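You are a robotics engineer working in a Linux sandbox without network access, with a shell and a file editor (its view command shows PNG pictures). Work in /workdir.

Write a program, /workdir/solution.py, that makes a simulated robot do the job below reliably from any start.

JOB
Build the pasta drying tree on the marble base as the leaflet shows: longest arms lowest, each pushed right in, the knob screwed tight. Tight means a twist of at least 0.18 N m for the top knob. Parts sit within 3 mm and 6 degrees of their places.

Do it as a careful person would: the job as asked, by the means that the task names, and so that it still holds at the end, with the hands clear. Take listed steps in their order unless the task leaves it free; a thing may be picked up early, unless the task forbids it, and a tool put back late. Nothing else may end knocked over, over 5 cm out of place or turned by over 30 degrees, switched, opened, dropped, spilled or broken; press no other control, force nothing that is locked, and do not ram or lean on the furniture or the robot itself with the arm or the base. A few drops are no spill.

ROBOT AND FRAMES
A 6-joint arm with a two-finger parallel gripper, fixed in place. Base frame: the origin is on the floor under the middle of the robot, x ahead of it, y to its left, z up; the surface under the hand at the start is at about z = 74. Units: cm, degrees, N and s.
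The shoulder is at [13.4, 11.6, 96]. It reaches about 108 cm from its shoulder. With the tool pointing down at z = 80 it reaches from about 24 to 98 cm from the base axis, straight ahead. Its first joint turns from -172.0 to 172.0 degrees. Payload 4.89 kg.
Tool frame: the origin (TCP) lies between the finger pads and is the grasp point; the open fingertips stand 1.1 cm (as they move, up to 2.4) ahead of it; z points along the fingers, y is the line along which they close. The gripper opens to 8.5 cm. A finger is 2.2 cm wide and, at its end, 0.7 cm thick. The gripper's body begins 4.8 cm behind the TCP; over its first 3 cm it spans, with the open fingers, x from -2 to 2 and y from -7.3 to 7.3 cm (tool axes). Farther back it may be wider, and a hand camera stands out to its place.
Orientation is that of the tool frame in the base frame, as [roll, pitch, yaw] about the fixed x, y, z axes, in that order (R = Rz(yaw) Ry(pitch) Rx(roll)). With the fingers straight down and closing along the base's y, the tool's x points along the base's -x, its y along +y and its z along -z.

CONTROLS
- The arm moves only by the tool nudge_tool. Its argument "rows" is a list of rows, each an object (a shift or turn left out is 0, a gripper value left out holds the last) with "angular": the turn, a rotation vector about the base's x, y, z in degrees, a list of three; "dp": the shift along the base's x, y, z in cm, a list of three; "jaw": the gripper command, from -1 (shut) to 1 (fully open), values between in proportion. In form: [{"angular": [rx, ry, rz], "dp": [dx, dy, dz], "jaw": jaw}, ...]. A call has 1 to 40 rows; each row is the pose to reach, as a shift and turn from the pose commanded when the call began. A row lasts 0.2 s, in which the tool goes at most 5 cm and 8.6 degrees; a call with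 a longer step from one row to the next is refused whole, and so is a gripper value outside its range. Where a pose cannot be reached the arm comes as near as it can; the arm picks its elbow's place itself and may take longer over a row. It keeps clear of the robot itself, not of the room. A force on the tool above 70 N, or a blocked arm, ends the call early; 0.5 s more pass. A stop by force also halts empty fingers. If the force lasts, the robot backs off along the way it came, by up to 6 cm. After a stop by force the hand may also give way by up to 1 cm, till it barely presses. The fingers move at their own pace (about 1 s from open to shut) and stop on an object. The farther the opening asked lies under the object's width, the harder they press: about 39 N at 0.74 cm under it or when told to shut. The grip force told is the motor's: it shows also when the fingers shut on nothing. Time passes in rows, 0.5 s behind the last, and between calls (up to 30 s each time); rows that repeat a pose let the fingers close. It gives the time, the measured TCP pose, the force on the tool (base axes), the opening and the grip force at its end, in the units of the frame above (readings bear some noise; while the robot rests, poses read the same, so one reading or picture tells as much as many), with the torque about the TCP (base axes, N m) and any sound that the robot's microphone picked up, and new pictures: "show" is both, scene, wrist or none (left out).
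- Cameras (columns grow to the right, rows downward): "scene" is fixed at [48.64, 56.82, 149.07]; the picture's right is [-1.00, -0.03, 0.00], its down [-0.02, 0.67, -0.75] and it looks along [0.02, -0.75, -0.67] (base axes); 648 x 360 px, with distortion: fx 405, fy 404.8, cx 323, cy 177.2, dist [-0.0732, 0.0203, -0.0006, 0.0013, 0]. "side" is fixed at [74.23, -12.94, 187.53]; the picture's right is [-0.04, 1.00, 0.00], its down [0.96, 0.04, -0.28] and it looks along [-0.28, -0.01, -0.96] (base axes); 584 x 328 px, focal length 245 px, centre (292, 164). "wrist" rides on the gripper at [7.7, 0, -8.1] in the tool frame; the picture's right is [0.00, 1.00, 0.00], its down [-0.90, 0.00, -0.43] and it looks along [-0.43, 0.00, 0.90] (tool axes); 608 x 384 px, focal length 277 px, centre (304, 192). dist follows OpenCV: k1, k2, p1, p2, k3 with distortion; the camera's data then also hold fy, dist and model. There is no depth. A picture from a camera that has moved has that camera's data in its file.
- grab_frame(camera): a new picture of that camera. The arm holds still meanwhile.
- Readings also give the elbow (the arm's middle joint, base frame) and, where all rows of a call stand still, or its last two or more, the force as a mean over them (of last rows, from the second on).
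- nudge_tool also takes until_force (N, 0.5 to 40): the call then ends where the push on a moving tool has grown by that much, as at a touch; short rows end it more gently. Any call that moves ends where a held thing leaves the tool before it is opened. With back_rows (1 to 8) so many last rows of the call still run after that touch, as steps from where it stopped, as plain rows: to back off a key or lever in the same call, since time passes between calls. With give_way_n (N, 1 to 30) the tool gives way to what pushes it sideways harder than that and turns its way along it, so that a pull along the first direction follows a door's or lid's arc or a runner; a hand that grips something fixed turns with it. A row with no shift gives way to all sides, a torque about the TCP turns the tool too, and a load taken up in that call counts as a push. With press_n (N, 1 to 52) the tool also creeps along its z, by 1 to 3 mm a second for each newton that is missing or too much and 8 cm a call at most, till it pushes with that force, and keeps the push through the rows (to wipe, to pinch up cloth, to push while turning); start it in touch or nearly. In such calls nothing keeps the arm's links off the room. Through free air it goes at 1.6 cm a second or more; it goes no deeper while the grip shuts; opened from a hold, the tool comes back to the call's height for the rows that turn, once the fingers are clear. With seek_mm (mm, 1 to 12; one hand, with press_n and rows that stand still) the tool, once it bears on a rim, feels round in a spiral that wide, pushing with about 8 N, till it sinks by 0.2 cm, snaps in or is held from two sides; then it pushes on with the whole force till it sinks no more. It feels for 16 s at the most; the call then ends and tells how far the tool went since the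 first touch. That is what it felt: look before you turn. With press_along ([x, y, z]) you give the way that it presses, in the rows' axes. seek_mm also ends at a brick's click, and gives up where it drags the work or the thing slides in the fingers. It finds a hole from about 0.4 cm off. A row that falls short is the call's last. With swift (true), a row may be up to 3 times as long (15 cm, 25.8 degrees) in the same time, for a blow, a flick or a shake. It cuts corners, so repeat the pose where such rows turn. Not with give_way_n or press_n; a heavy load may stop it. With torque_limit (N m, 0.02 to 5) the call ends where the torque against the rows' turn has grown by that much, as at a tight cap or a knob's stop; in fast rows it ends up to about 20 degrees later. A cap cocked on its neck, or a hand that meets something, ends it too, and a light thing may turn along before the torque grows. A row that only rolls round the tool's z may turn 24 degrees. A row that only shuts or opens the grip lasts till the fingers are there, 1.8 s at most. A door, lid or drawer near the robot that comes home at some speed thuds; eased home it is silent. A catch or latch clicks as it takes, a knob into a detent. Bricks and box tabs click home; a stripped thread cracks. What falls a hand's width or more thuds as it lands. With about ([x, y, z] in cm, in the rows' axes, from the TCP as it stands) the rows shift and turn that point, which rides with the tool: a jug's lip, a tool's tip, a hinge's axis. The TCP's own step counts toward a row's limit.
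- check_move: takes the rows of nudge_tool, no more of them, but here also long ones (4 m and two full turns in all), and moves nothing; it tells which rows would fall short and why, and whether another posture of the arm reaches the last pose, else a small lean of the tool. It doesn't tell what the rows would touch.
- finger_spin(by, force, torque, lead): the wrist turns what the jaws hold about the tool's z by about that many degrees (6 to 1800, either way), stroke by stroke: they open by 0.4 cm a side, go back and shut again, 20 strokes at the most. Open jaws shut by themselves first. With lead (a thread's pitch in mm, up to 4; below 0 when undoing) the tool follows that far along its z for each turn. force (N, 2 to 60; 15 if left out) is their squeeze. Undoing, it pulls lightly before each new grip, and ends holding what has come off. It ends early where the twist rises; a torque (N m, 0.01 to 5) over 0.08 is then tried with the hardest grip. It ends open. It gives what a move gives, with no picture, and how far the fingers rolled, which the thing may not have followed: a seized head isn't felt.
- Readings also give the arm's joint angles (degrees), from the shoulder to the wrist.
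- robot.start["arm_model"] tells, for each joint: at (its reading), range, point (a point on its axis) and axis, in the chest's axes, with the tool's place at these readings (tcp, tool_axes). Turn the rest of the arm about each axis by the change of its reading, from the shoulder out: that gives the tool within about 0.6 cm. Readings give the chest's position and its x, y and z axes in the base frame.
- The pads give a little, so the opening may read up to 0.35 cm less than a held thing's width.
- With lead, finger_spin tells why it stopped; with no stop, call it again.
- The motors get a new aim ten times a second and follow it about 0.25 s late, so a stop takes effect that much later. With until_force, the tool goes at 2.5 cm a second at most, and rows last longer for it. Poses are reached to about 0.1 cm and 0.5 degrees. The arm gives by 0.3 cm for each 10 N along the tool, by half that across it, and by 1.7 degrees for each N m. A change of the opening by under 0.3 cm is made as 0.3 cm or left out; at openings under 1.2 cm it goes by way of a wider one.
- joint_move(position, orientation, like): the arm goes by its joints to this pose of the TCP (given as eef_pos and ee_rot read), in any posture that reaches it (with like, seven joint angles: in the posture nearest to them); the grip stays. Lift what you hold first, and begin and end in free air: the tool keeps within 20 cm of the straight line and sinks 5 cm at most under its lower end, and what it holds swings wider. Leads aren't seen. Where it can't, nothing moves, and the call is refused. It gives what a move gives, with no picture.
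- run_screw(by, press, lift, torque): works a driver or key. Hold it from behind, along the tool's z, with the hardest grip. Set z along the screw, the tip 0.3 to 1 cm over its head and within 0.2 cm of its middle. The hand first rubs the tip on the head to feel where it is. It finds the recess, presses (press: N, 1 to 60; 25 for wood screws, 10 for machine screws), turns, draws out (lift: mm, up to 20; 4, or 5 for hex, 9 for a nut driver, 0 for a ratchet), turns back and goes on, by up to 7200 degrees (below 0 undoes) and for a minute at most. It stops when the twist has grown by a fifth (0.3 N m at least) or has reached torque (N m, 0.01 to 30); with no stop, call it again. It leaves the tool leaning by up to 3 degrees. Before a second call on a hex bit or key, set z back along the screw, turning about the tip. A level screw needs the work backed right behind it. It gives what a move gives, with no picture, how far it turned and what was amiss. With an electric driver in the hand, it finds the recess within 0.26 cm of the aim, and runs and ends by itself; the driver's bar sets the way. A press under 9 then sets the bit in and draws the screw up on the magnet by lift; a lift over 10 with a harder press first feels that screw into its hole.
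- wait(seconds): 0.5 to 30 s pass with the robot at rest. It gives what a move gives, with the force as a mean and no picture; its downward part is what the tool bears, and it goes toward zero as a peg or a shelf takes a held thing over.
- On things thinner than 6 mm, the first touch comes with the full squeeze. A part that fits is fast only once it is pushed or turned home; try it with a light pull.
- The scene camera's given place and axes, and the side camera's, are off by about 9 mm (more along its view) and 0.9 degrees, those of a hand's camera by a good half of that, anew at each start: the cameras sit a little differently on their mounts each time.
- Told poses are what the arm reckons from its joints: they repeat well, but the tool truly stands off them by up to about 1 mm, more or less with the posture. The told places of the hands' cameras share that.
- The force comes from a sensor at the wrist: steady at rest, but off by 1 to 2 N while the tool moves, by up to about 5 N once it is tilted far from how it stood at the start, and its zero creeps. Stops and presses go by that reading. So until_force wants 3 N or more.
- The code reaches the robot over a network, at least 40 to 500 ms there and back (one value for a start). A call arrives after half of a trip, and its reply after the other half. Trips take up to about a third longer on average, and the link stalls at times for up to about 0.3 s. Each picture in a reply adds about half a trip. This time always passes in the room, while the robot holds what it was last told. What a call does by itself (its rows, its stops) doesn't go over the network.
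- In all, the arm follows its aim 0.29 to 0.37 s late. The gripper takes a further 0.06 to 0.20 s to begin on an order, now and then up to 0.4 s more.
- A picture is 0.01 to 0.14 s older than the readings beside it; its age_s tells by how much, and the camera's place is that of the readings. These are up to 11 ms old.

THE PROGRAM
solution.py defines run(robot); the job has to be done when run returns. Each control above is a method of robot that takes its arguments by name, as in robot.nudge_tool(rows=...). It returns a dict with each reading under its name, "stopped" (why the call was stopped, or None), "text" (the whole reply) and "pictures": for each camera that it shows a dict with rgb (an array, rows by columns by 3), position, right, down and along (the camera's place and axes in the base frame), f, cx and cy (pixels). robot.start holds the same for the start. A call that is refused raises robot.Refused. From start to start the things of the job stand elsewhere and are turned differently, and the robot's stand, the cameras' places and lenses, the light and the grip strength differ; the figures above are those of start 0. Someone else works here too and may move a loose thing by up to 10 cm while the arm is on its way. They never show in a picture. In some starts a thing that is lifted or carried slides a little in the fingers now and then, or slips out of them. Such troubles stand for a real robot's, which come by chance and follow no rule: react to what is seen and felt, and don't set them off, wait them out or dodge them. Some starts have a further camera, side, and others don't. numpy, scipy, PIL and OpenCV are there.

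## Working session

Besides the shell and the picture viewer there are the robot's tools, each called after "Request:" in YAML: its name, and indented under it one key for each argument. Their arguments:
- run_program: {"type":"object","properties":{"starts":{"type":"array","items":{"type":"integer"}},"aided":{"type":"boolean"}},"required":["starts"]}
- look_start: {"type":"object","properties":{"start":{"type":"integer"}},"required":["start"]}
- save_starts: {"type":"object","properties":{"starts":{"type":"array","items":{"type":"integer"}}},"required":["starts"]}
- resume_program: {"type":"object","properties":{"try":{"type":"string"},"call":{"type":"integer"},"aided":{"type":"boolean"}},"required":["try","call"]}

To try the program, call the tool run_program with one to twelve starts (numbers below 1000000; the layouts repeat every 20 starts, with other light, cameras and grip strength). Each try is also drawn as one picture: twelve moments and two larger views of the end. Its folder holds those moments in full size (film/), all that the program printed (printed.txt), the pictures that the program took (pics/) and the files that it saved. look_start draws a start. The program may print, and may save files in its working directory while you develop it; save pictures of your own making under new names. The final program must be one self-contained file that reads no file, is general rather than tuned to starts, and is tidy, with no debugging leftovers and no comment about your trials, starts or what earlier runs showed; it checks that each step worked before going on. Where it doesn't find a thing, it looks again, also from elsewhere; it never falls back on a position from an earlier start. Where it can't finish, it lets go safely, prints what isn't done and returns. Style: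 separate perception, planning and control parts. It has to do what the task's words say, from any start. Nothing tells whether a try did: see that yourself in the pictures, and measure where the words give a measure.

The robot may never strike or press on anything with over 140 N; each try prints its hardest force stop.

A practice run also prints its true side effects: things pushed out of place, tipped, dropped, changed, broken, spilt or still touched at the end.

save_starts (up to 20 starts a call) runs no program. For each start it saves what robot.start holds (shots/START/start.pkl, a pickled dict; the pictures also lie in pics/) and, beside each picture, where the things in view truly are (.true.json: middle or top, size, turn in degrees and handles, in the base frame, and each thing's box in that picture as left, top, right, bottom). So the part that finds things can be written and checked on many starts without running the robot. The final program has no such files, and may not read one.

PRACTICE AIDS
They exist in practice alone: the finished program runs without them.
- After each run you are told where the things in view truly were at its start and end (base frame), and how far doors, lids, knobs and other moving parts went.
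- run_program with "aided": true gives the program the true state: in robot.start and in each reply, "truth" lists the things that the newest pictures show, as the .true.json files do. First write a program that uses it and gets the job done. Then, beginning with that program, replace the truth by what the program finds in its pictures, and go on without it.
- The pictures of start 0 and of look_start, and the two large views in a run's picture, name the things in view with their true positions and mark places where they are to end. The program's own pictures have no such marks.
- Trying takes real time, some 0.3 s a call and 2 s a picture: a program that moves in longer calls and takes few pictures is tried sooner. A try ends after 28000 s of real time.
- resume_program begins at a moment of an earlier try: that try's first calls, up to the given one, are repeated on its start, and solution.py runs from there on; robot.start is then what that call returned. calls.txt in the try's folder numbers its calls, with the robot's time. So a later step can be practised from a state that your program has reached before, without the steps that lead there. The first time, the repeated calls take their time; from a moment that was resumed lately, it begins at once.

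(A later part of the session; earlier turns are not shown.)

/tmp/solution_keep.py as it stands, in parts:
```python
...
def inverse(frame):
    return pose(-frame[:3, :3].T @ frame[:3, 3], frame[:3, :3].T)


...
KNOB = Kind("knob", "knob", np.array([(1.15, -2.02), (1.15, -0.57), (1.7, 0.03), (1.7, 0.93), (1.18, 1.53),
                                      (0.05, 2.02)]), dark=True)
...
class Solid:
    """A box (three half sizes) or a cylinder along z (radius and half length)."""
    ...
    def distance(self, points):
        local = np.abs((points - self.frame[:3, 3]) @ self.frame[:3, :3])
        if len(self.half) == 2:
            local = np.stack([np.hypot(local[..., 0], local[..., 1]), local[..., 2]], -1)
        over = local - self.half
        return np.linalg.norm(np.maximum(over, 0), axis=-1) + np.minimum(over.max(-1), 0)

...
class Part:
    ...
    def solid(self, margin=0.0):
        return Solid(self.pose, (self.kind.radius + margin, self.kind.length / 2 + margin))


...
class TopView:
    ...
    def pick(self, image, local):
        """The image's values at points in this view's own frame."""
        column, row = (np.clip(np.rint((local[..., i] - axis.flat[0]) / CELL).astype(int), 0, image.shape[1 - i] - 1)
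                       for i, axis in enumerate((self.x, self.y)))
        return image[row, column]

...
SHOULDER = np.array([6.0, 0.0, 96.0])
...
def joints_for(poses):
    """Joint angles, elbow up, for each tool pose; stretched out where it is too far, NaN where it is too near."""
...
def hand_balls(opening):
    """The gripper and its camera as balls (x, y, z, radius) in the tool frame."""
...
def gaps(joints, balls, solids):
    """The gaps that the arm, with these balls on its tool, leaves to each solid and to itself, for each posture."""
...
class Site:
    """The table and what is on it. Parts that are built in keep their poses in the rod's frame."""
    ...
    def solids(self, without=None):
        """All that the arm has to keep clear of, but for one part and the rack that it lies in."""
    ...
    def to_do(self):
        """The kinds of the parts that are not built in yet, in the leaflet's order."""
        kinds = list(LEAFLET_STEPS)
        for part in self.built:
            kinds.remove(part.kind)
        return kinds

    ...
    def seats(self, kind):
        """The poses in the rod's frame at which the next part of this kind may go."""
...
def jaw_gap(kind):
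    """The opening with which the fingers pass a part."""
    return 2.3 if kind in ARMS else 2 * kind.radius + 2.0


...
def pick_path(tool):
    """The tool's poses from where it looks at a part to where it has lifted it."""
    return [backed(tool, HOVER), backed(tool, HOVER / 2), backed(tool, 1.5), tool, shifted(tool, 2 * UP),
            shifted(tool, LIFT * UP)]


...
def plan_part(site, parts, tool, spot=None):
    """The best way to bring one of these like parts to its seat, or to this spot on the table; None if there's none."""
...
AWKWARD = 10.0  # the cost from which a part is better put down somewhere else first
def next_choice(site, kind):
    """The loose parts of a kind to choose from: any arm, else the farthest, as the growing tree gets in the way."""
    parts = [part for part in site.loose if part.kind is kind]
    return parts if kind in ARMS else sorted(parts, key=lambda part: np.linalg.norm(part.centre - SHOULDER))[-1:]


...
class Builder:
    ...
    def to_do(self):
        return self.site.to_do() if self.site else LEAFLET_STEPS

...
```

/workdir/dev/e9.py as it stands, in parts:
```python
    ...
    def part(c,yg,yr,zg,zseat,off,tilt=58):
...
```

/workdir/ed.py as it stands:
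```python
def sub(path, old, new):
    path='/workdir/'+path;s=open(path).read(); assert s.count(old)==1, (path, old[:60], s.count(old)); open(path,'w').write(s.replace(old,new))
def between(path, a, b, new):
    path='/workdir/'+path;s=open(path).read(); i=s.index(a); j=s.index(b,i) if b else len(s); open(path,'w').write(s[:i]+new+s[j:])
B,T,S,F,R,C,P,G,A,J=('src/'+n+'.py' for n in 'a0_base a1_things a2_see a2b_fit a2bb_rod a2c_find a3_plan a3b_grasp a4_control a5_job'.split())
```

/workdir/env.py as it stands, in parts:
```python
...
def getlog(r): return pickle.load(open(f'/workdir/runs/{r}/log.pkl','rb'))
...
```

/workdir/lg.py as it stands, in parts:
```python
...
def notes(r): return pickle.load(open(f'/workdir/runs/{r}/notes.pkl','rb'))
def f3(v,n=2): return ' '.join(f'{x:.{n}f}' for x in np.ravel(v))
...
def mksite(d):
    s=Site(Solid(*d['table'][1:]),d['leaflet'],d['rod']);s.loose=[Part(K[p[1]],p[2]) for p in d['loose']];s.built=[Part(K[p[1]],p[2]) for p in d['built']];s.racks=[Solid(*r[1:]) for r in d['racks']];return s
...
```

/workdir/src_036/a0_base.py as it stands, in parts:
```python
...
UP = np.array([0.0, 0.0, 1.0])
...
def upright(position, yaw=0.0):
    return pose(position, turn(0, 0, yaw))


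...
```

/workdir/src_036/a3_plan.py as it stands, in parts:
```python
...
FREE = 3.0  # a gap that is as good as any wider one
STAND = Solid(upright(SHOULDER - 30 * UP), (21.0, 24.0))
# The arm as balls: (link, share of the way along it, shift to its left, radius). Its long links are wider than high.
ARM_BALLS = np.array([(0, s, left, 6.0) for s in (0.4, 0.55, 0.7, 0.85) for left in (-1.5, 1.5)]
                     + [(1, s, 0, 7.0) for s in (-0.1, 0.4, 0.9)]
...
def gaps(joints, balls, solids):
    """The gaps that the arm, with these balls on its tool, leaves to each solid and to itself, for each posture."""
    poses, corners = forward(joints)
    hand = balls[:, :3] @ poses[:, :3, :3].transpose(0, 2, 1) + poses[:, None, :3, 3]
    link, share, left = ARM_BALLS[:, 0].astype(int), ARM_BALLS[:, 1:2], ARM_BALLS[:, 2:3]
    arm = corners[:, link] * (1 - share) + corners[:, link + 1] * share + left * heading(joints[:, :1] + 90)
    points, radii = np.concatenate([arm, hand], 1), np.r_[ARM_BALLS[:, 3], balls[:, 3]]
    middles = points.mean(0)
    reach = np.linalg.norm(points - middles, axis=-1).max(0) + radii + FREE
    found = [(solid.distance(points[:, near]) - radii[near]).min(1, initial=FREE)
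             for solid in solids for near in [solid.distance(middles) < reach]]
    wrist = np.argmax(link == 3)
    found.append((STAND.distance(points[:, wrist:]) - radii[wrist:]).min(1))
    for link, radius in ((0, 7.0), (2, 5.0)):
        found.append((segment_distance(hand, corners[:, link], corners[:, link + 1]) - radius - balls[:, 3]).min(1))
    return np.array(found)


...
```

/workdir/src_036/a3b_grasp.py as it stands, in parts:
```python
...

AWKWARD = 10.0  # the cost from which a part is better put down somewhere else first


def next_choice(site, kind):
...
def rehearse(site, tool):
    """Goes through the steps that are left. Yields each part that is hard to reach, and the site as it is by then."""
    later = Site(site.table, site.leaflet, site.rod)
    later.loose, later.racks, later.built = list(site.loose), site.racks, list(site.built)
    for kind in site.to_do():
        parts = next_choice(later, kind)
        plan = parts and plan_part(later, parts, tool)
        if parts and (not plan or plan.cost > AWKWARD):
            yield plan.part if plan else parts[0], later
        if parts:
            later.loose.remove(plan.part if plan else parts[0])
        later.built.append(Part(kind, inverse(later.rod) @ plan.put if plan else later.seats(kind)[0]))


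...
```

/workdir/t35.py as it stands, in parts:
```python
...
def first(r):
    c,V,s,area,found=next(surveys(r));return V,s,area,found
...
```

```bash
cd /workdir && python lg.py 036_start1018 238 243 | cut -c1-200; python lg.py 036_start1015 52 55 | cut -c1-200; cat src/a2b_fit.py
```

```text
238 625s look @ 61.44 -50.06 102.00 F 0.1 -1.5 0.3 w2.27 
    fit_in_socket -0.24 -0.01 -0.01 -0.13 2.97 0.00 | 0.98 1.00 nan
    <seen_lack 0.009307864276237865
    <push_home True
    >step medium arm
    plan_part tilt 45 roll 45 cost 6.8
239 628s 11r[11.8 31.1 -18.7]  @ 73.21 -18.99 83.34 F 0.0 -3.6 0.8 w2.27 
240 630s look @ 73.20 -19.01 83.34 F 0.0 -3.6 0.6 w2.27 
241 632s 3r[3.0 4.0 -0.7]  @ 76.28 -14.89 82.58 F 0.5 -3.8 0.5 w2.27 
242 633s look @ 76.27 -14.90 82.59 F 0.4 -3.7 0.5 w2.27 
    fit_resting 0.00 0.15 0.00 0.23 0.00 0.00 | 0.84 0.33 nan
    !take the medium arm is not where it was
    >explore 
243 638s 21r[19.0 3.8 24.2]  @ 95.26 -11.11 106.81 F -0.4 0.9 0.0 w8.48 
52 140s look @ 63.35 -38.22 86.01 F 3.4 -2.8 -2.8 w4.96 
    fit_on_rod 0.01 -0.02 -0.04 -0.01 -0.01 0.00 | nan 0.75 0.79
    >step pale hub
    plan_part tilt 60 roll 0 cost 2.2
53 144s 13r[22.2 5.8 -6.2]  @ 85.53 -32.33 79.84 F 3.6 -1.6 -2.5 w7.55 
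54 145s look @ 85.53 -32.33 79.85 F 3.6 -1.6 -2.6 w7.55 
    fit_resting -0.03 -0.11 -0.00 0.00 -0.00 1.25 | nan 0.00 0.00
    !take the pale hub is not where it was
    >explore 
55 150s 20r[9.2 15.9 12.1]  @ 94.77 -16.44 91.85 F 0.5 -0.7 -0.9 w8.51 


# ---- Fitting a shape to the edges in pictures ----

FLANK, RIM, HOLE = range(3)  # sorts of edges: the long sides of an arm, all other outlines, and mouths of holes


def contour(kind, eye):
    """Samples of the edges that a shape shows to an eye in its own frame.

    Rows of point, tangent, direction away from the wood, and the sort of edge."""
    spacing = max(0.1, np.linalg.norm(eye) / 90)
    (radii, levels), steps = kind.profile.T, np.diff(kind.profile, axis=0)
    normals = np.r_[[(0, -1)], unit(steps[:, ::-1] * (1, -1)), [(0, 1)]]
    found = []

    def add(points, tangents, outward, sort):
        points, tangents, outward = np.broadcast_arrays(points, tangents, outward)
        found.append(np.c_[points, tangents, outward, np.full(len(points), sort)])

    for radius, level, below, above in zip(radii, levels, normals, normals[1:]):
        out = heading(np.linspace(0, 360, int(6.3 * radius / spacing) + 12, endpoint=False))
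        points = radius * out + level * UP
        lower, upper = (dot(n[0] * out + n[1] * UP, eye - points) for n in (below, above))
        edge = lower * upper < 0
        if below[0] * above[1] > below[1] * above[0]:
            add(points[edge], np.cross(UP, out[edge]), (below + above)[0] * out[edge] + (below + above)[1] * UP, RIM)
    for (radius, level), step, normal in zip(kind.profile, steps, normals[1:]):
        cosine = (radius - normal[1] / normal[0] * (eye[2] - level)) / (np.hypot(*eye[:2]) + 1e-9)
        count = int(np.linalg.norm(step) / spacing)
        if abs(cosine) < 1 and count:
            for out in heading(azimuth(eye) + np.degrees(np.arccos(cosine)) * np.array([1, -1])):
                along = step[0] * out + step[1] * UP
                shares = (np.arange(count)[:, None] + 0.5) / count
                add(radius * out + level * UP + shares * along, along, normal[0] * out + normal[1] * UP,
                    FLANK if kind.family == "arm" else RIM)

    end = np.sign(eye[2]) * levels[-1] * UP
    out = heading(np.arange(0, 360, 15.0))
    if abs(unit(eye - end)[2]) > 0.4 and kind.family == "sleeve":
        add(end - 0.1 * unit(end) + ROUND_BORE / 2 * out, np.cross(UP, out), -out, HOLE)
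    if abs(unit(eye - end)[2]) > 0.4 and kind.family == "hub":
        for face in out[::6]:
            along = np.cross(UP, face)
            shares = np.linspace(-0.3, 0.3, int(3 / spacing))[:, None]
            add(end + SQUARE_BORE / 2 * face + shares * along, along, -face, HOLE)
    for axis in heading(np.array(kind.sockets)):
        if unit(eye - kind.radius * axis) @ axis > 0.15:
            spokes = out[:, :1] * np.cross(UP, axis) + out[:, 1:2] * UP
            depth = np.sqrt(kind.radius ** 2 - (SOCKET_WIDTH / 2 * out[:, :1]) ** 2)
            add(depth * axis + SOCKET_WIDTH / 2 * spokes, np.cross(axis, spokes), -spokes, HOLE)

    samples = np.vstack(found)
    sight = samples[:, None, :3] + np.geomspace(0.2, 8, 16)[:, None] * unit(eye - samples[:, :3])[:, None]
    inside = np.interp(sight[..., 2], levels, radii, left=0, right=0) - np.hypot(sight[..., 0], sight[..., 1])
    return samples[inside.max(1) < 0.03]


def behind_fingers(view, points):
    """Which points the fingers hide, or come close to hiding."""
    local, eye = (place(inverse(view.tool), each) for each in (points, view.camera[:3, 3]))
    x, y, z = np.moveaxis(local[:, None] + np.linspace(0, 0.9, 90)[:, None] * (eye - local)[:, None], -1, 0)
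    gap, back = view.opening / 2, fingertip(view.opening) - z
    pads = (np.abs(x) < 1.25) & (np.abs(np.abs(y) - gap - 0.6) < 0.85) & (back > -0.1) & (back < 4)
    links = (np.abs(x) < 2.0) & (np.abs(y) < 7.5) & (back > 3.7) & ((np.abs(y) > gap - 0.6) | (z < -3.9))
    return (pads | links).any(1)


def in_sight(view, points, screens):
    """Which points the picture shows. The screens are solids that may hide them."""
    seen = view.shows(view.project(points)) & ~behind_fingers(view, points)
    for screen in screens:
        seen &= ~screen.hides(points, view.camera[:3, 3])
    return seen


def find_edges(view, pixels, normals, wooden, darkening, reach):
    """Along each normal: how far off the best edge lies, and its weight from 0 to 1.

    An edge may lead from wood to something else if wooden is set, and from bright to dark where darkening is."""
    steps = np.arange(-reach - 3, reach + 3.1, 0.5)
    rgb = view.colours(pixels[:, None] + steps[:, None] * normals[:, None])
    warm, bright = warmth(rgb) - view.hand_camera.cast, brightness(rgb)
    wood = np.maximum(ramp(warm, 0.12, 0.3), ramp(rgb[..., 0], 195, 240))
    inner, outer, steps = np.s_[:, 1:-9], np.s_[:, 9:-1], steps[5:-5]
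    darker, colder = bright[inner] - bright[outer], warm[inner] - warm[outer]
    stands_out = np.max([2 * np.maximum(colder, 0) + 0.7 * darker * (1 - ramp(warm[outer], 0.3, 0.6)), 1.5 * colder,
                         0.3 * (np.abs(darker) + np.abs(colder))], 0)
    likely = np.maximum(darkening[:, None] * 1.5 * darker, wooden * stands_out * wood[inner])
    slope = np.linalg.norm(rgb[:, 6:-4] - rgb[:, 4:-6], axis=-1)
    before, here, after = slope[:, :-2], slope[:, 1:-1], slope[:, 2:]
    score = np.tanh(2 * likely[:, 1:-1]) * np.tanh(here / 20) * ((here >= before) & (here > after))
    best = np.arange(len(pixels)), np.argmax(score * np.exp(-0.5 * (steps[1:-1] / reach) ** 2), 1)
    vertex = 0.25 * (before - after)[best] / np.minimum((before - 2 * here + after)[best], -1e-6)
    return steps[1:-1][best[1]] + np.clip(vertex, -0.25, 0.25), np.maximum(score[best], 0)


@dataclass
class Fit:
    pose: np.ndarray
    support: np.ndarray  # for each sort of edge, the share that the pictures bear out; NaN if none is in view

    @property
    def outer(self):
        """The lesser support of flanks and rims."""
        return np.nan_to_num(np.fmin(self.support[FLANK], self.support[RIM]))

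    @property
    def overall(self):
        return np.nansum(self.support) / max(np.isfinite(self.support).sum(), 1)


def fit(kind, guess, views, spread, reaches=(8, 5, 3, 2, 2), held=False, screens=()):
    """Refines the pose of a shape; spread is how sure the guess is, along and about its own axes.

    A held shape's pose is in the tool frame."""
    change = np.zeros(7)  # the last entry: by how many pixels blur swells the outline
    prior = 1 / np.r_[spread, 0.3]
    for reach in reaches:
        slopes, gaps, weights, sorts = [], [], [], []
        for view in views:
            frame = (view.tool if held else np.eye(4)) @ nudged(guess, change[:6])
            samples = contour(kind, place(inverse(frame), view.camera[:3, 3]))
            points = place(frame, samples[:, :3])
            seen = in_sight(view, points, screens)
            if not seen.any():
                continue
            local, tangents, outward, sort = np.split(samples[seen], (3, 6, 9), 1)
            pixels = view.project(points[seen])
            along, away = (view.project(place(frame, local + 0.01 * d)) - pixels for d in (tangents, outward))
            normals = unit(along[:, ::-1] * (1, -1) + 1e-12)
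            normals *= np.where(dot(normals, away) < 0, -1, 1)[:, None]
            stone = kind is MARBLE
            gap, weight = find_edges(view, pixels, normals, not stone, (sort[:, 0] == HOLE) | stone, reach)
            moves = [dot(view.project(place(nudged(frame, d), local)) - pixels, normals) for d in np.eye(6) / 100]
            slopes.append(np.c_[100 * np.transpose(moves), sort != HOLE])
            gaps.append(gap - change[6] * (sort[:, 0] != HOLE))
            weights.append(weight)
            sorts.append(sort[:, 0])
        if not slopes:
            return Fit(guess, np.full(3, np.nan))
        slopes, gaps, weights, sorts = map(np.concatenate, (slopes, gaps, weights, sorts))
        step = np.zeros(7)
        for scale in (reach / 2, reach / 3, reach / 4, reach / 4):
            trust = weights / (1 + ((gaps - slopes @ step) / scale) ** 2)
            step = np.linalg.solve(slopes.T * trust @ slopes + np.diag(prior ** 2),
                                   slopes.T @ (trust * gaps) - prior ** 2 * change)
        change += step
    agree = (np.abs(gaps - slopes @ step) < 1.2) & (weights > 0.15)
    return Fit(nudged(guess, change[:6]),
               np.array([agree[sorts == sort].mean() if (sorts == sort).sum() > 4 else np.nan for sort in range(3)]))


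def fit_slid(kind, guess, views):
    """Fits a held part that may have slid or tipped in the fingers since it was at the guess."""
    spread = (0.15, 0.1, 0.04, 0.7, 1.0, 0.1) if kind in ARMS else (0.2, 0.2, 0.2, 0.3, 0.3, 6)
    up, pads = UP @ views[-1].tool[:3, :3], pose((fingertip(2 * kind.radius) - 1) * UP)
    tips = (0, 3, -3, 7, -7, 12, -12) if kind.slender else [0]
    downs = np.arange(0, 1.1 if kind in ARMS else kind.length / 2 + 0.3, 0.35)
    fits = []
    for down, ahead, tip in [*product(downs, [0], tips), *product(downs[::2], (0.5, -0.5), [0])]:
        slide = ahead * np.cross(up, (0, 1, 0)) - down * up
        start = shifted(pads @ pose(0, turn(0, tip, 0)) @ inverse(pads) @ guess, slide)
        found = fit(kind, start, views, spread, (5, 3, 2, 2), held=True)
        fits.append((found.overall - 0.1 * min(np.linalg.norm(slide), 1.0) - 0.015 * abs(tip), found))
        if fits[0][0] > 0.85:
            break
    return max(fits, key=lambda each: each[0])[1]


def fit_held(kind, guess, views):
    """The pose in the tool frame of a part that was gripped at the guess; None if it is far from there.

    The camera can hardly tell the height of an arm or the knob, so that is kept unless it is clearly off.
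    The fingers hide most of the knob, so it may also go unseen."""
    spread = (0.01, 0.1, 0.15, 0.7, 0.05, 0.1) if kind in ARMS else (0.2, 0.2, 0.01, 0.3, 0.3, 6)
    kept = fit(kind, guess, views, spread, (5, 3, 2, 2), held=True)
    if kind in ARMS and kept.outer > 0.6 and abs(offset(guess, kept.pose)[2]) < 0.12:
        return kept.pose
    slid = fit_slid(kind, guess, views)
    if kind in ARMS:
        return slid.pose if slid.outer > 0.65 else kept.pose if kept.outer > 0.35 else None
    if slid.outer > 0.4 and (kind is not KNOB or abs(offset(guess, slid.pose)[2]) > 0.3):
        return slid.pose
    return kept.pose if kept.outer > 0.3 else guess if kind is KNOB else None


def settled(part):
    """The pose set exactly upright, or level for an arm, on what it rests on; None if it isn't close to such a one."""
    kind, axis = part.kind, part.pose[:3, 2]
    if kind in ARMS and abs(axis[2]) < 0.03:
        heights, axis = (RACK_HEIGHT, kind.radius, kind.radius + MARBLE.length), axis * (1, 1, 0)
    else:
        heights, axis = (kind.length / 2, kind.length / 2 + MARBLE.length) * int(part.stands), axis * UP
    return next((swung(part.pose, axis, TABLE + height) for height in heights
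                 if abs(part.centre[2] - TABLE - height) < 0.25), None)


def fit_resting(part, views, screens, reaches, askew=False):
    """Fits a part at the height and slope given or, if that is allowed, askew. A hub's yaw need not be known."""
    kind, guess = part.kind, part.pose
    spread = (0.5, 0.5, 0.05, 0.1, 0.1, 10) if kind not in ARMS else (0.02, 0.4, 0.5, 3, 0.1, 0.1)
    if askew:
        free = (0.5, 0.5, 0.5, 3, 3, spread[5])
        found = fit(kind, guess, views, free, reaches, screens=screens)
        guess, reaches = settled(Part(kind, found.pose)), (3, 2, 2)
        if guess is None:
            guess, spread = found.pose, free
    found = fit(kind, guess, views, spread, reaches, screens=screens)
    if kind.family == "hub" and found.outer > 0.5 and not found.support[HOLE] > 0.8:
        turned = [fit(kind, found.pose @ upright(0, yaw), views, spread, (4, 3, 2, 2), screens=screens)
                  for yaw in range(0, 90, 15)]
        found = max(turned, key=lambda each: np.nansum(each.support))
    return found


def looks_right(part, views, screens):
    """Whether an arm is pale and even all along, which tells it from the rails and ledges of a rack."""
    if part.kind not in ARMS:
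        return True
    half, looks, least = part.kind.length / 2, [], 0.55 if part.has_fallen else 0.3
    axis = place(part.pose, np.arange(0.4 - half, half - 0.3, 0.4)[:, None] * UP)
    for view in views:
        points = axis[in_sight(view, axis, screens)]
        if len(points) > 8:
            across = unit(np.cross(part.pose[:3, 2], view.camera[:3, 3] - part.centre))
            rgb = view.colours(view.project(points + np.array([0, -0.9, 0.9])[:, None, None] * across))
            warm, bright = warmth(rgb) - view.hand_camera.cast, brightness(rgb)
            stands_out = ((bright[0] > bright[1:] + 0.03) | (warm[1:] < 0.15)).all(0)
            uneven = np.percentile(np.abs(bright[0, 2:] - bright[0, :-2]), 75)
            looks.append((0.72 - np.median(warm[0]), 0.13 - uneven, stands_out.mean() - least))
    return bool(looks) and np.median(looks, 0).min() > 0


def fit_marble(guess, views, screens=()):
    return fit(MARBLE, guess, views, (1, 1, 0.05, 0.1, 0.1, 0.1), screens=screens)


def marble_has_stayed(site, views):
    found = fit_marble(site.marble.pose, views, site.tree()[1:])
    return found.outer > 0.4 and np.linalg.norm(offset(site.marble.pose, found.pose)[:2]) < 0.25


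def fit_on_rod(site, part, views):
    """Fits a sleeve or hub that has just been built in."""
    return fit(part.kind, site.rod @ part.pose, views, (0.05, 0.05, 0.1, 0.1, 0.1, 3), screens=site.tree(part)[1:])


def fit_hub(site, hub, views, screens):
    """Fits a hub that is built in; it has some play round the rod."""
    fits = []
    for yaw in (0, 5, -5, 10, -10):
        guess = site.rod @ hub.pose @ upright(0, yaw)
        fits.append(fit(hub.kind, guess, views, (0.1, 0.1, 0.08, 0.2, 0.2, 2), screens=site.tree(hub)[1:] + screens))
        if fits[-1].support[HOLE] > 0.6:
            return fits[-1]
    return fits[0]


def sagging(kind, seat, lack):
    """The pose of an arm that hangs in its socket and lacks this much to its seat."""
    mouth = place(seat, (kind.length / 2 - SOCKET_DEPTH) * UP)
    droop = DROOP * SOCKET_DEPTH / (SOCKET_DEPTH - np.clip(lack, 0, 1.3))
    return pose(mouth, turn(*droop * np.cross(seat[:3, 2], UP))) @ pose(-mouth) @ backed(seat, lack)


def fit_in_socket(site, part, views):
    """Fits an arm that is built in."""
    fits, screens = [], site.tree(part)[1:]
    for lack, yaw in product((0, 0.5, 1.0, 1.4), (0, 2, -2, 4.5, -4.5)):
        guess = sagging(part.kind, site.rod @ upright(0, yaw) @ part.pose, lack)
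        found = fit(part.kind, guess, views, (0.1, 0.2, 0.3, 1, 0.5, 0.1), (6, 4, 3, 2, 2), screens=screens)
        fits.append((found.overall - 0.1 * lack - 0.01 * abs(yaw), found))
        if fits[-1][0] > 0.85:
            break
    return max(fits, key=lambda each: each[0])[1]
```

```bash
cd /workdir && python - <<'E'
from lg import *
ims=[]
for r,i in (('036_start1018',240),('036_start1018',242),('036_start1015',54),('036_start1026',369)):
    L=getlog(r)
    while not L[i][2].get('pictures'): i+=1
    ims.append(cv2.cvtColor(L[i][2]['pictures']['wrist']['rgb'],cv2.COLOR_RGB2BGR))
cv2.imwrite('v/a.png',np.vstack([np.hstack(ims[i:i+2]) for i in (0,2)]))
E
python - <<'E'
import os;os.chdir('/workdir')
import sys;sys.path.insert(0,'.')
from lg import *
N=notes('036_start1026')
for c,name,args,res in N:
    if name=='>step' and c in(32,352,370,401):
        s=mksite(res);k=[p for p in s.loose if p.kind is KNOB];print(c,f3(k[0].centre),f3(s.rod[:3,3]))
        if c==370:
            print(plan_part(s,k,L0) if 0 else '')
E
```

```text
Traceback (most recent call last):
  File "<stdin>", line 7, in <module>
  File "/workdir/lg.py", line 35, in mksite
    s=Site(Solid(*d['table'][1:]),d['leaflet'],d['rod']);s.loose=[Part(K[p[1]],p[2]) for p in d['loose']];s.built=[Part(K[p[1]],p[2]) for p in d['built']];s.racks=[Solid(*r[1:]) for r in d['racks']];return s
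                  ~^^^^^^^^^
KeyError: 'table'
```

View /workdir/v/a.png

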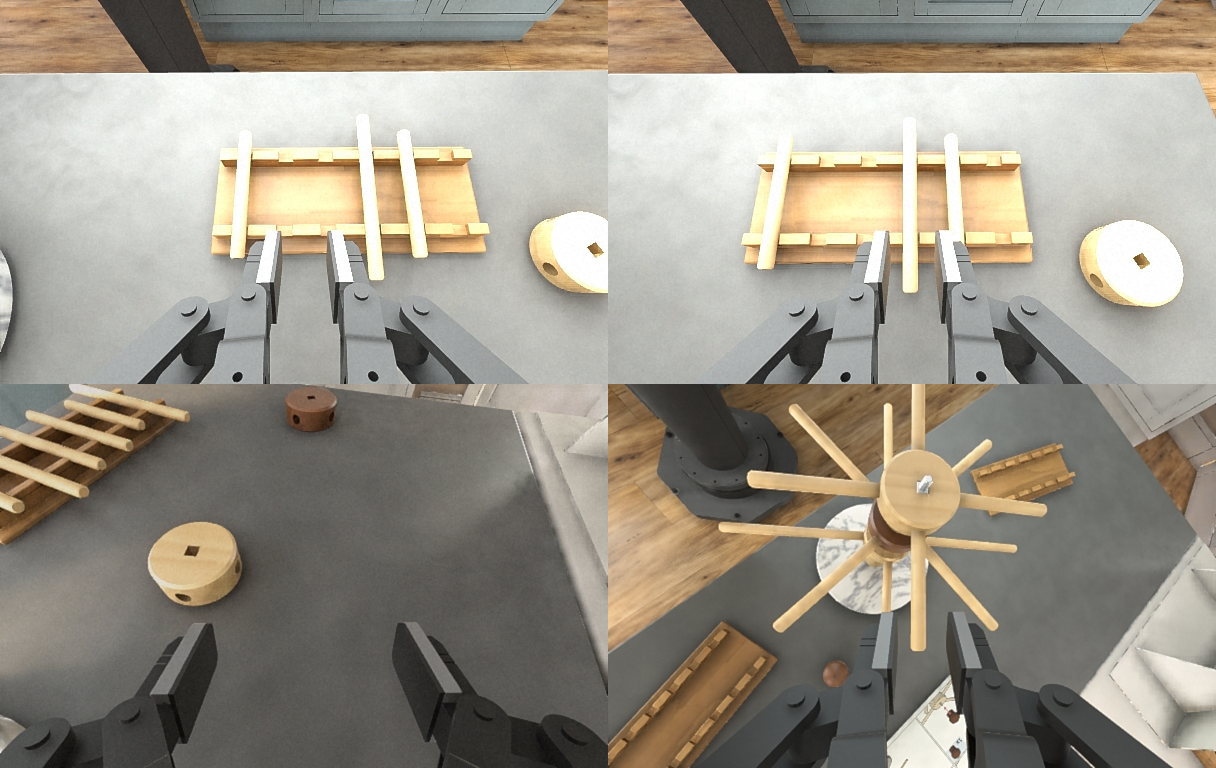

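```bash
cd /workdir && cat dev/rec.py | head -70; python - <<'E'
from lg import *
N=notes('036_start1026')
for c,name,args,res in N:
    if name=='>step' and c in(32,352,370,401): print(c,res.keys())
E
```

```text
# ---------------- development harness ----------------
import pickle, time, sys, traceback
np.set_printoptions(precision=3, suppress=True, linewidth=170)
_REC = None
def _plain(x):
    if isinstance(x, Kind): return x.name
    if isinstance(x, Part): return ('Part', x.kind.name, x.pose.copy())
    if isinstance(x, Solid): return ('Solid', x.frame, tuple(x.half))
    if isinstance(x, Fit): return ('Fit', x.pose, x.support)
    if isinstance(x, Plan): return ('Plan', _plain(x.part), x.pick, x.grip, x.put, x.cost)
    if isinstance(x, View): return ('View', x.call)
    if isinstance(x, Site): return dict(table=_plain(x.table), leaflet=x.leaflet, rod=x.rod, loose=_plain(x.loose), racks=_plain(x.racks), built=_plain(x.built))
    if isinstance(x, (list, tuple)): return [_plain(y) for y in x]
    if isinstance(x, dict): return {k: _plain(y) for k, y in x.items()}
    return x if isinstance(x, (np.ndarray, float, int, str, bool, np.generic, type(None))) else None
class Rec:
    def __init__(s, robot):
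        s.r = robot; s.start = robot.start; s.Refused = robot.Refused; s.log = [('start', {}, robot.start)]; s.notes = []; s.depth = 0
    def __getattr__(s, name):
        f = getattr(s.r, name)
        def call(**kw):
            try: r = f(**kw)
            except Exception as e:
                s.log.append((name, kw, {'refused': str(e)})); raise
            s.log.append((name, kw, r)); return r
        return call
    def save(s): pickle.dump(s.log, open('log.pkl', 'wb')); pickle.dump(s.notes, open('notes.pkl', 'wb'))
def _trace(name):
    f = globals()[name]
    def g(*a, **k):
        args = _plain(a), _plain(k); _REC.depth += 1
        try: r = f(*a, **k)
        finally: _REC.depth -= 1
        if not _REC.depth: _REC.notes.append((len(_REC.log) - 1, name, args, _plain(r)))
        return r
    globals()[name] = g
def _method(cls, name):
    f = getattr(cls, name)
    def g(self, *a, **k):
        sc = getattr(self, 'scout', self); arm = self.arm
        _REC.notes.append((len(_REC.log) - 1, '>' + name, _plain(a), dict(site=_plain(sc.site), held=_plain(arm.held), pose=arm.pose, jaw=arm.jaw, area=sc.area, cam=(arm.hand_camera.error, arm.hand_camera.cast), origin=getattr(self, 'origin', None))))
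        try:
            r = f(self, *a, **k); _REC.notes.append((len(_REC.log) - 1, '<' + name, _plain(a), _plain(r))); return r
        except Trouble as e:
            if not hasattr(e, 'noted'): e.noted = 1; _REC.notes.append((len(_REC.log) - 1, '!' + name, str(e), None))
            raise
    setattr(cls, name, g)
_K = {k.name: k for k in LEAFLET_STEPS}
def _site(d):
    s=Site(Solid(*d['table'][1:]),d['leaflet'],d['rod']);s.loose=[Part(_K[p[1]],p[2]) for p in d['loose']];s.built=[Part(_K[p[1]],p[2]) for p in d['built']];s.racks=[Solid(*r[1:]) for r in d['racks']];return s
def _restore(robot, blob):
    import base64
    d = pickle.loads(base64.b64decode(blob)); robot.start = dict(robot.start, pictures={'scene': dict(position=[0, 0, 150], along=[.6, 0, -.8])})
    b = Builder(robot); b.scout.site = _site(d['site']); b.scout.area = d['area']; b.arm.pose = d['pose']; b.arm.jaw = d['jaw']; b.origin = d.get('origin')
    b.arm.held = d['held'] and Part(_K[d['held'][1]], d['held'][2]); b.arm.hand_camera.error, b.arm.hand_camera.cast = d['cam']
    return b
_init = View.__init__
def _view(s, *a): _init(s, *a); s.call = len(_REC.log) - 1
View.__init__ = _view
for _n in ('fit', 'fit_held', 'fit_rod', 'fit_resting', 'find_parts', 'find_fallen', 'plan_part', 'plan_staging', 'plan_rescue', 'calibrate', 'find_marble', 'find_leaflet', 'fit_in_socket', 'fit_hub', 'fit_on_rod', 'marble_has_stayed'): _trace(_n)
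for _n in ('explore', 'take_stock', 'take', 'put_down', 'thread', 'push_in', 'set_knob', 'tighten', 'step', 'inspect', 'push_home', 'bring_within_reach', 'find_hole', 'put_away', 'push_on', 'seen_lack', 'slide_down', 'measure_socket'):
    for _c in (Builder, Scout):
        if hasattr(_c, _n): _method(_c, _n)
_run = run
def run(robot):
    global _REC
    _REC = robot = Rec(robot)
    try: (globals().get('experiment') or _run)(robot)
32 dict_keys(['site', 'held', 'pose', 'jaw', 'area', 'cam', 'origin'])
352 dict_keys(['site', 'held', 'pose', 'jaw', 'area', 'cam', 'origin'])
370 dict_keys(['site', 'held', 'pose', 'jaw', 'area', 'cam', 'origin'])
401 dict_keys(['site', 'held', 'pose', 'jaw', 'area', 'cam', 'origin'])
```

```bash
cd /workdir && cat > t58.py <<'E'
from lg import *
import sys
r=sys.argv[1]
N=notes(r)
steps=[(c,res) for c,name,args,res in N if name=='>step']
for c,res in (steps[0],steps[-2]):
    s=mksite(res['site']);k=[p for p in s.loose if p.kind is KNOB];print(c,f3(k[0].centre),f3(s.rod[:3,3]))
    later = Site(s.table, s.leaflet, s.rod);later.loose, later.racks, later.built = list(s.loose), s.racks, list(s.built)
    for kind in s.to_do():
        parts = next_choice(later, kind)
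        plan = parts and plan_part(later, parts, res['pose'])
        print(kind.name[:8],plan and round(plan.cost,1),end='; ')
        if kind is KNOB and plan:
            J=joints_for(pick_path(plan.pick@plan.grip));print(gaps(J,hand_balls(jaw_gap(KNOB)),later.solids(parts[0])).min(1).round(1))
        later.loose.remove(plan.part if plan else parts[0])
        later.built.append(Part(kind, inverse(later.rod) @ plan.put if plan else later.seats(kind)[0]))
    print()
E
python t58.py 036_start1026
python - <<'E'
from lg import *
import glob,os
for d in sorted(glob.glob('runs/03[46]_*')):
    r=os.path.basename(d);N=notes(r)
    cs=[res[5] for c,name,args,res in N if name=='plan_part' and res and res[1][1]=='knob' and len(args[0])<4]
    print(r,f3(cs[:1]+cs[-1:],1),end=' | ')
E
```

```text
32 45.23 -62.37 76.01 49.31 -45.38 100.70
long sle 0.6; pale hub 3.9; long arm 4.1; long arm 5.2; long arm 5.6; long arm 6.6; short sl 6.0; dark hub 2.6; medium a 0.2; medium a 4.0; medium a 4.4; medium a 4.7; short sl 5.5; pale hub 3.6; short ar 1.3; short ar 1.5; short ar 2.1; short ar 2.4; knob 5.9; [ 1.5  3.   3.   3.   3.   3.   3.   3.   3.   3.   3.   3.   3.   3.   3.   0.2  3.   3.   3.   2.3  3.   3.   3.   3.   2.8  3.   0.2  3.   1.9 37.4 34.9  7.3]

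370 45.23 -62.37 76.01 49.28 -45.46 100.70
knob None; 
034_start1000 1.1 1.0 | 034_start1001 0.7 0.9 | 034_start1002 0.8 0.9 | 034_start1003 0.8 0.8 | 034_start1004 1.1 1.4 | 034_start1005 1.6 1.4 | 034_start1006 0.9 0.9 | 034_start1007 1.7 2.0 | 034_start1008 0.9 1.1 | 034_start1009 1.0 0.9 | 034_start1010 1.4 1.4 | 034_start1011 1.9 1.6 | 036_start1012 0.8 0.9 | 036_start1013 1.2 1.0 | 036_start1014 0.8 1.1 | 036_start1015 0.8 1.0 | 036_start1016 1.2 0.8 | 036_start1017 0.8 1.0 | 036_start1018 3.5 3.5 | 036_start1019 2.0 2.0 | 036_start1026 5.9 0.9 | 036_start1029 0.8 0.9 | 036_start1030 0.8 1.0 | 036_start1031 2.0 1.6 | 
```

```bash
cd /workdir && python - <<'E'
from ed import *
sub(P,'''STAND = Solid(upright(SHOULDER - 30 * UP), (21.0, 24.0))
''','''STAND = Solid(upright(SHOULDER - 30 * UP), (21.0, 24.0))
MAST_HEAD = Solid(upright((-4.0, -16.0, 153.5)), (7.5, 6.5))
''')
sub(P,'''             for solid in solids for near in [solid.distance(middles) < reach]]''','''             for solid in [*solids, MAST_HEAD] for near in [solid.distance(middles) < reach]]''')
sub(G,'''AWKWARD = 10.0  # the cost from which a part is better put down somewhere else first

''','''def awkward(plan):
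    """Whether the part is better put down somewhere else first. The knob comes last and has one grip only."""
    return not plan or plan.cost > (3.0 if plan.part.kind is KNOB else 10.0)

''')
sub(G,'''        if parts and (not plan or plan.cost > AWKWARD):''','''        if parts and awkward(plan):''')
E
grep -n AWKWARD -r src dev *.py | head; ./mk.sh; cat reg.sh; cat src/a0_base.py | head -40
```

```text
solution.py:1406:AWKWARD = 10.0  # the cost from which a part is better put down somewhere else first
solution.py:1422:        if parts and (not plan or plan.cost > AWKWARD):
t29.py:16:        if not a or a.cost>AWKWARD: b=plan_staging(z,p,z,tool)
R=$(ls runs | grep -E "${1:-^02[3-6]}"); export OMP_NUM_THREADS=1 OPENBLAS_NUM_THREADS=1; (python ${2:-t35.py} $(echo "$R" | sed -n '1~2p') > /tmp/a1 &  python ${2:-t35.py} $(echo "$R" | sed -n '2~2p') > /tmp/a2; wait); sort /tmp/a1 /tmp/a2
"""Builds the pasta drying tree on its marble base.

The hand camera surveys the table. Then, in the leaflet's order, each part is looked at again,
gripped, measured in the hand against the rod or its socket, and put in under a force limit.
Sections: geometry, things, perception, planning, control, job. Units: cm, degrees, N.
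"""
from collections import namedtuple
from contextlib import suppress
from dataclasses import dataclass
from functools import cached_property, partial
from itertools import islice, product

import cv2
import numpy as np
from scipy.optimize import least_squares
from scipy.spatial.transform import Rotation


class Trouble(Exception):
    """A step did not work."""


class Slipped(Trouble):
    """The hand has lost its part."""


# ======================================================================================
# Geometry. A pose is a 4 x 4 matrix.
# ======================================================================================

UP = np.array([0.0, 0.0, 1.0])


def unit(v):
    return np.asarray(v, float) / np.linalg.norm(v, axis=-1, keepdims=True)


def dot(a, b):
    return np.sum(a * b, -1)
```

```bash
cd /workdir && cat src/a2c_find.py
```

```text
# ---- Finding things in a survey ----

CELL = 0.25
LENGTH_BONUS = 0.02  # for each cm of an arm, since a shorter arm's flanks fit a longer one too
Layer = namedtuple("Layer", "wood bright warm red")


class TopView:
    """Several pictures laid over one another on level planes, cell by cell."""

    def __init__(self, views, frame, half_sizes, screens=()):
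        self.views, self.frame, self.screens = views, frame, screens
        self.x, self.y = np.meshgrid(*[np.arange(-half, half, CELL) for half in half_sizes])
        self.maps, self.layers = [], {}
        for view in views:
            hand, cast = view.hand_mask(12), view.hand_camera.cast
            warm, bright = warmth(view.smooth) - cast, brightness(view.smooth)
            grey = (warm > -0.1) & (warm < 0.3) & ~hand
            grey[:, :120] = grey[:, -120:] = False
            bright -= np.percentile(bright[grey], 30) if grey.any() else 0
            red = np.log((view.smooth[..., 0] + 8) / (view.smooth[..., 1] + 8)) - cast / 2
            ground = cv2.morphologyEx(np.where(hand, 0, bright), cv2.MORPH_OPEN, np.ones((45, 45)))
            tint, glare = ramp(warm, 0.0, 0.12), ramp(view.smooth[..., 0], 215, 240)
            wood = np.max([ramp(warm, 0.18, 0.32), ramp(bright - ground, 0.15, 0.4) * np.maximum(tint, glare),
                           tint * glare, ramp(view.smooth[..., 0], 245, 253)], 0)
            maps = np.float32(np.dstack([wood, bright, warm, red]))
            maps[hand] = np.nan
            self.maps.append(maps)

    def cells(self, height):
        return place(self.frame, np.dstack([self.x, self.y, np.full_like(self.x, height)]))

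    def layer(self, height):
        """How the cells look at this height above the table, to the pictures that show them."""
        if height not in self.layers:
            cells, total, count, least = self.cells(height), 0, 0, np.nan
            for view, maps in zip(self.views, self.maps):
                seen = cv2.remap(maps, np.float32(view.project(cells)), None, cv2.INTER_LINEAR,
                                 borderValue=(np.nan,) * 4)
                shown = np.isfinite(seen[..., 0])
                for screen in self.screens:
                    shown[shown] = ~screen.hides(cells[shown], view.camera[:3, 3])
                total = total + np.where(shown[..., None], seen, 0)
                count, least = count + shown, np.fmin(least, np.where(shown, seen[..., 0], np.nan))
            wood, *others = np.float32(np.moveaxis(total, -1, 0) / np.maximum(count, 1))
            self.layers[height] = Layer(np.float32(np.nan_to_num(least) + wood ** 2) / 2, *others)
        return self.layers[height]

    def point(self, index, height):
        return place(self.frame, [self.x.flat[index], self.y.flat[index], height])

    def pick(self, image, local):
        """The image's values at points in this view's own frame."""
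        column, row = (np.clip(np.rint((local[..., i] - axis.flat[0]) / CELL).astype(int), 0, image.shape[1 - i] - 1)
                       for i, axis in enumerate((self.x, self.y)))
        return image[row, column]

    def within(self, solid, margin):
        """The cells that lie within the margin of a solid, at the height of its middle."""
        return solid.distance(self.cells(solid.frame[2, 3] - self.frame[2, 3])) < margin


def ring_mean(image, inner, outer):
    reach = np.arange(-int(outer / CELL), int(outer / CELL) + 1) * CELL
    radius = np.hypot(reach, reach[:, None])
    kernel = np.float32((radius >= inner) & (radius <= outer))
    return cv2.filter2D(np.float32(image), -1, kernel / kernel.sum())


def find_marble(top):
    """The pose of the white disc that is brighter than the table all round."""
    layer = top.layer(MARBLE.length)
    white = cv2.GaussianBlur(np.minimum(layer.bright, 0.7), (0, 0), 1.5)
    steps = [np.minimum(np.roll(white, inner, (0, 1)) - np.roll(white, outer, (0, 1)), 0.3)
             for out in heading(np.arange(0, 360, 15))[:, :2] / CELL
             for inner, outer in [np.rint([out * (MARBLE.radius - 0.8), out * (MARBLE.radius + 1.5)]).astype(int)]]
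    score = np.mean(steps, 0) - ring_mean(np.abs(layer.warm), 0, MARBLE.radius - 1)
    return upright(top.point(score.argmax(), MARBLE.length / 2)) if score.max() > 0.1 else None


def find_leaflet(top):
    """The leaflet's frame, from the bright edges of its sheet; the top view's x points away from the robot."""
    heights = (0.0, 4.0, 9.0, 14.0)
    layers = [cv2.GaussianBlur(top.layer(height).bright, (0, 0), 1.0) for height in heights]
    half = LEAFLET_WIDTH / 2
    edge = [(0, (0, y), (1, 0)) for y in np.linspace(2 - half, half - 2, 12)]
    edge += [(level, (height * LEAFLET_DEPTH / LEAFLET_HEIGHT, side * half), (0, -side))
             for level, height in enumerate(heights) for side in (1, -1) if level]

    def score(places, reach):
        ahead, left = heading(places[:, 2])[:, :2], heading(places[:, 2] + 90)[:, :2]
        total = 0
        for level, (x, y), (dx, dy) in edge:
            inside, outside = (top.pick(layers[level], places[:, :2] + (x + d * dx) * ahead + (y + d * dy) * left)
                               for d in (reach, -reach))
            total += np.clip(inside - outside, -0.3, 0.3)
        return total / len(edge)

    places = box_corners(top.x[0, ::5], top.y[::5, 0], np.arange(-60, 61, 3))
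    best = places[score(places, 1.3).argmax()]
    places = best + box_corners(*[np.arange(-2, 2.1, 0.25)] * 2, np.arange(-4, 4.1, 0.5))
    scores = score(places, 0.5)
    x, y, yaw = places[scores.argmax()]
    return top.frame @ upright((x, y, 0), yaw) if scores.max() > 0.12 else None


def pair_of_edges(image, apart, length):
    """How well two edges run along the rows, with a plain stretch inside each, round each half-centimetre cell."""
    step = cv2.blur(np.roll(image, 1, 0) - np.roll(image, -1, 0), (15, 1))
    edges = cv2.blur(np.minimum(np.linalg.norm(step, axis=-1), 0.25), (int(2 * length), 1))
    return sum(np.roll(edges, side * int(apart), 0) - np.roll(edges, side * int(apart - 4), 0) / 2 for side in (1, -1))


def find_table(top, rod):
    """The table as a slab with its x pointing away from the robot: the best rectangle of edges round the rod."""
    layer, reach, found = top.layer(0.0), np.arange(-90, 90, 0.5), []
    looks = np.dstack([layer.bright, 2 * layer.warm])
    middle = place(inverse(top.frame), rod[:3, 3]) * (1, 1, 0)
    for yaw in np.arange(-45.0, 45.0):
        turned = top.pick(looks, middle + reach[:, None, None] * heading(yaw) + reach[:, None] * heading(yaw + 90))
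        score = (pair_of_edges(turned, TABLE_DEPTH, TABLE_WIDTH)
                 + pair_of_edges(turned.transpose(1, 0, 2), TABLE_WIDTH, TABLE_DEPTH).T)
        score[np.hypot(reach, reach[:, None]) > 32] = 0
        found.append((score.max(), yaw, *reach[list(np.unravel_index(score.argmax(), score.shape))]))
    _, yaw, x, y = max(found)
    return Solid(top.frame @ upright(middle, yaw) @ pose((x, y, -2)), (TABLE_DEPTH / 2, TABLE_WIDTH / 2, 2.0))


def peaks(score, least, count):
    """The flat indices of the highest local maxima."""
    found = np.flatnonzero((score > least) & (score == cv2.dilate(score, np.ones((9, 9)))))
    return found[np.argsort(-score.flat[found])][:count]


def wrong_colour(kind, layer):
    """From 0 to 1, how badly the wood round each cell suits a sleeve, hub or knob of this kind."""
    paleness = ring_mean(layer.bright - 2 * layer.red, 0.8, kind.radius - 0.4)
    return ramp(paleness, *((-0.25, 0.25) if kind.dark else (-0.05, -0.55)))


def standing_candidates(top, kind, allowed):
    """Places where a sleeve, hub or knob may stand on the table, as (score, part)."""
    head, foot = top.layer(2.6 if kind is KNOB else kind.length), top.layer(1.0)
    score = np.minimum(ring_mean(head.wood, 0.8, kind.radius - 0.25), ring_mean(foot.wood, 0, kind.radius - 0.3) + 0.2)
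    around = [ring_mean(wood, kind.radius + 0.3, kind.radius + 1.0) for wood in (head.wood, foot.wood + 0.1)]
    score -= np.minimum(*around) + wrong_colour(kind, head)
    return [(score.flat[index], Part(kind, upright(top.point(index, kind.length / 2))))
            for index in peaks(np.float32(score * allowed), 0.25, 6)]


def lying_candidates(top, kind, height, allowed):
    """Places where a level arm may have its axis at this height, as (score, part)."""
    layer = top.layer(height)
    body, looks = layer.wood * ramp(layer.warm, 0.85, 0.65), np.dstack([layer.bright, layer.warm])
    rows, columns = np.indices(body.shape, np.float32)
    steps = np.arange(-kind.length / 2 - 1.4, kind.length / 2 + 1.5, 0.1)
    best, yaws = np.zeros((2, *body.shape), np.float32)
    for yaw in np.arange(0, 180, 2.0):
        along, across = heading(yaw)[:2] / CELL, heading(yaw + 90)[:2] * (kind.radius + 0.4) / CELL
        flanks = [cv2.remap(looks, np.float32(columns + side * across[0]), np.float32(rows + side * across[1]),
                            cv2.INTER_LINEAR) for side in (-1, 1)]
        brighter, warmer = np.moveaxis(looks - flanks, -1, 0)
        ridge = np.float32(body * ramp((brighter + 0.7 * np.abs(warmer)).min(0), 0.0, 0.25) - 0.45)
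        kernel, cells = np.zeros((81, 81), np.float32), np.rint(40 + steps[:, None] * along).astype(int)
        np.add.at(kernel, (cells[:, 1], cells[:, 0]), np.where(np.abs(steps) < kind.length / 2, 0.1, -0.1))
        score = cv2.filter2D(ridge, -1, kernel) / (0.55 * kind.length + 1.26)
        yaws[score > best] = yaw + azimuth(top.frame[:3, 0])
        best = np.maximum(best, score)
    return [(best.flat[index], Part(kind, lying(top.point(index, height), yaws.flat[index])))
            for index in peaks(best * allowed, 0.3, 36)]


def outline_scores(view, kind, frame, shifts):
    """How well the picture's edges run along the outline of a shape, for each shift in pixels."""
    samples = contour(kind, place(inverse(frame), view.camera[:3, 3]))
    points, tangents, _ = np.split(samples[samples[:, 9] != HOLE], (3, 6), 1)
    pixels = view.project(place(frame, points))
    x, y = unit(view.project(place(frame, points + 0.01 * tangents)) - pixels + 1e-9).T
    ways = cv2.remap(view.edge_ways, np.float32(pixels + shifts[:, None]), None, cv2.INTER_LINEAR)
    return dot(ways, np.float32(np.c_[x * x - y * y, 2 * x * y])).mean(1)


def tumbled_candidates(top, kind, allowed, known):
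    """Poses in which a sleeve, hub or knob may rest anyhow, as (score, part).

    Its outline is tried with every slope, tile by tile, wherever there is wood that is no known part."""
    low, high = sorted((kind.radius, kind.length / 2))
    middles = np.vstack([top.cells(height)[::2, ::2][wood[::2, ::2] > 0.5]
                         for height in np.arange(low - 0.1, high + 2.7, 0.5) for layer in [top.layer(height)]
                         for wood in [(ring_mean(layer.wood, 0, 1.0) - wrong_colour(kind, layer) / 2) * allowed]])
    for part in known:
        middles = middles[part.solid().distance(middles) > 0.7]
    step = 10 if kind.slender else 20
    slopes = [upright(0, yaw)[:3, :3] @ turn(0, tilt, 0) for tilt in range(0, 181 if kind is KNOB else 101, step)
              for yaw in np.linspace(0, 360, int(360 * heading(tilt)[1] / step) + 1, endpoint=False)]
    found, tiles = [], np.floor(middles[:, :2] / 10) @ (1, 100)
    for tile in np.unique(tiles):
        here = middles[tiles == tile]
        middle = here.mean(0)
        views = [view for view in top.views if in_sight(view, here[::len(here) // 20 + 1], top.screens).mean() > 0.6]
        if len(views) > 1:
            scores = np.mean([[outline_scores(view, kind, pose(middle, slope), shifts) for slope in slopes]
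                              for view in views for shifts in [view.project(here) - view.project(middle)]], 0)
            found += [(scores[i].max(), Part(kind, pose(here[scores[i].argmax()], slopes[i])))
                      for i in np.argsort(-scores.max(1))[:3]]
    return sorted(found, key=lambda each: -each[0])[:30]


def find_racks(top, parts, allowed):
    """Low boxes over the wide patches of wood that are no parts."""
    wood = (top.layer(0.5).wood > 0.5) & allowed
    for part in parts:
        if part.kind.family != "arm":
            wood &= ~top.within(part.solid(), 0.7)
    wood = cv2.morphologyEx(np.uint8(wood), cv2.MORPH_CLOSE, np.ones((3, 3)))
    wood = cv2.morphologyEx(wood, cv2.MORPH_OPEN, cv2.getStructuringElement(cv2.MORPH_ELLIPSE, (17, 17)))
    racks = []
    for outline in cv2.findContours(wood, cv2.RETR_EXTERNAL, cv2.CHAIN_APPROX_NONE)[0]:
        (x, y), (length, width), yaw = cv2.minAreaRect(outline)
        frame = top.frame @ upright((top.x.flat[0] + x * CELL, top.y.flat[0] + y * CELL, 0), yaw)
        racks.append(Solid(frame, (length * CELL / 2 + 0.3, width * CELL / 2 + 0.3, RACK_HEIGHT)))
    return racks


def overlap(one, other):
    line = place(one.pose, np.linspace(-0.5, 0.5, 20)[:, None] * one.kind.length * UP)
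    return np.mean(other.solid().distance(line) < 0.05) > 0.2


def confirmed(top, candidates, kinds, known, askew):
    """The known parts and the best candidates that the pictures bear out, as many of each kind as are listed."""
    ranked, parts = [], list(known)
    for score, part in candidates:
        if not any(overlap(part, other) for other in known):
            found = fit_resting(part, top.views, top.screens, (6, 4, 3, 2) if askew else (4, 3, 2), askew)
            merit = (found.outer if part.kind in ARMS else max(found.outer, found.overall)) + score / 2
            part = Part(part.kind, found.pose)
            if found.outer > 0.5 and merit > (0.85 if askew else 1.0) and looks_right(part, top.views, top.screens):
                longer = part.kind.length - SHORT_ARM.length if part.kind in ARMS else 0.0
                ranked.append((merit + LENGTH_BONUS * longer, part))
    for _, part in sorted(ranked, key=lambda each: -each[0]):
        if (part.kind in missing(kinds, parts)
                and not any(overlap(part, other) or overlap(other, part) for other in parts)):
            parts.append(part)
    return parts


def missing(kinds, parts):
    """The kinds of which there are fewer parts than are listed."""
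    return [kind for kind in dict.fromkeys(kinds) if sum(part.kind is kind for part in parts) < kinds.count(kind)]


def find_parts(top, kinds, allowed, expected):
    """The loose parts of these kinds that are as expected or as laid out."""
    candidates = [(0.9, part) for part in expected]
    for kind in missing(kinds, []):
        candidates += (lying_candidates(top, kind, RACK_HEIGHT, allowed) if kind in ARMS
                       else standing_candidates(top, kind, allowed))
    return confirmed(top, candidates, kinds, [], False)


def find_fallen(top, kinds, allowed, known):
    """The known parts, and those of the others that are found in any pose."""
    candidates, free = [], allowed & ~np.any([top.within(part.solid(), 0) for part in known], 0)
    for kind in missing(kinds, known):
        if kind not in ARMS:
            candidates += tumbled_candidates(top, kind, allowed, known)
            continue
        for height in (0.5, 1.3, RACK_HEIGHT, 2.9):
            candidates += [(score, Part(kind, part.pose @ pose(0, turn(0, slope, 0))))
                           for score, part in lying_candidates(top, kind, height, free) for slope in (0, 14, -14)]
    return confirmed(top, candidates, kinds, known, True)
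```

```bash
cd /workdir && grep -c AWKWARD solution.py; grep -n "def awkward" solution.py; python -m pyflakes --version; python t58.py 036_start1026 | cut -c1-100
```

```text
0
1407:def awkward(plan):
32 45.23 -62.37 76.01 49.31 -45.38 100.70
long sle 0.6; pale hub 3.9; long arm 4.1; long arm 5.2; long arm 5.6; long arm 6.6; short sl 6.0; da

370 45.23 -62.37 76.01 49.28 -45.46 100.70
knob None; 
python3.13: No module named pyflakes
```

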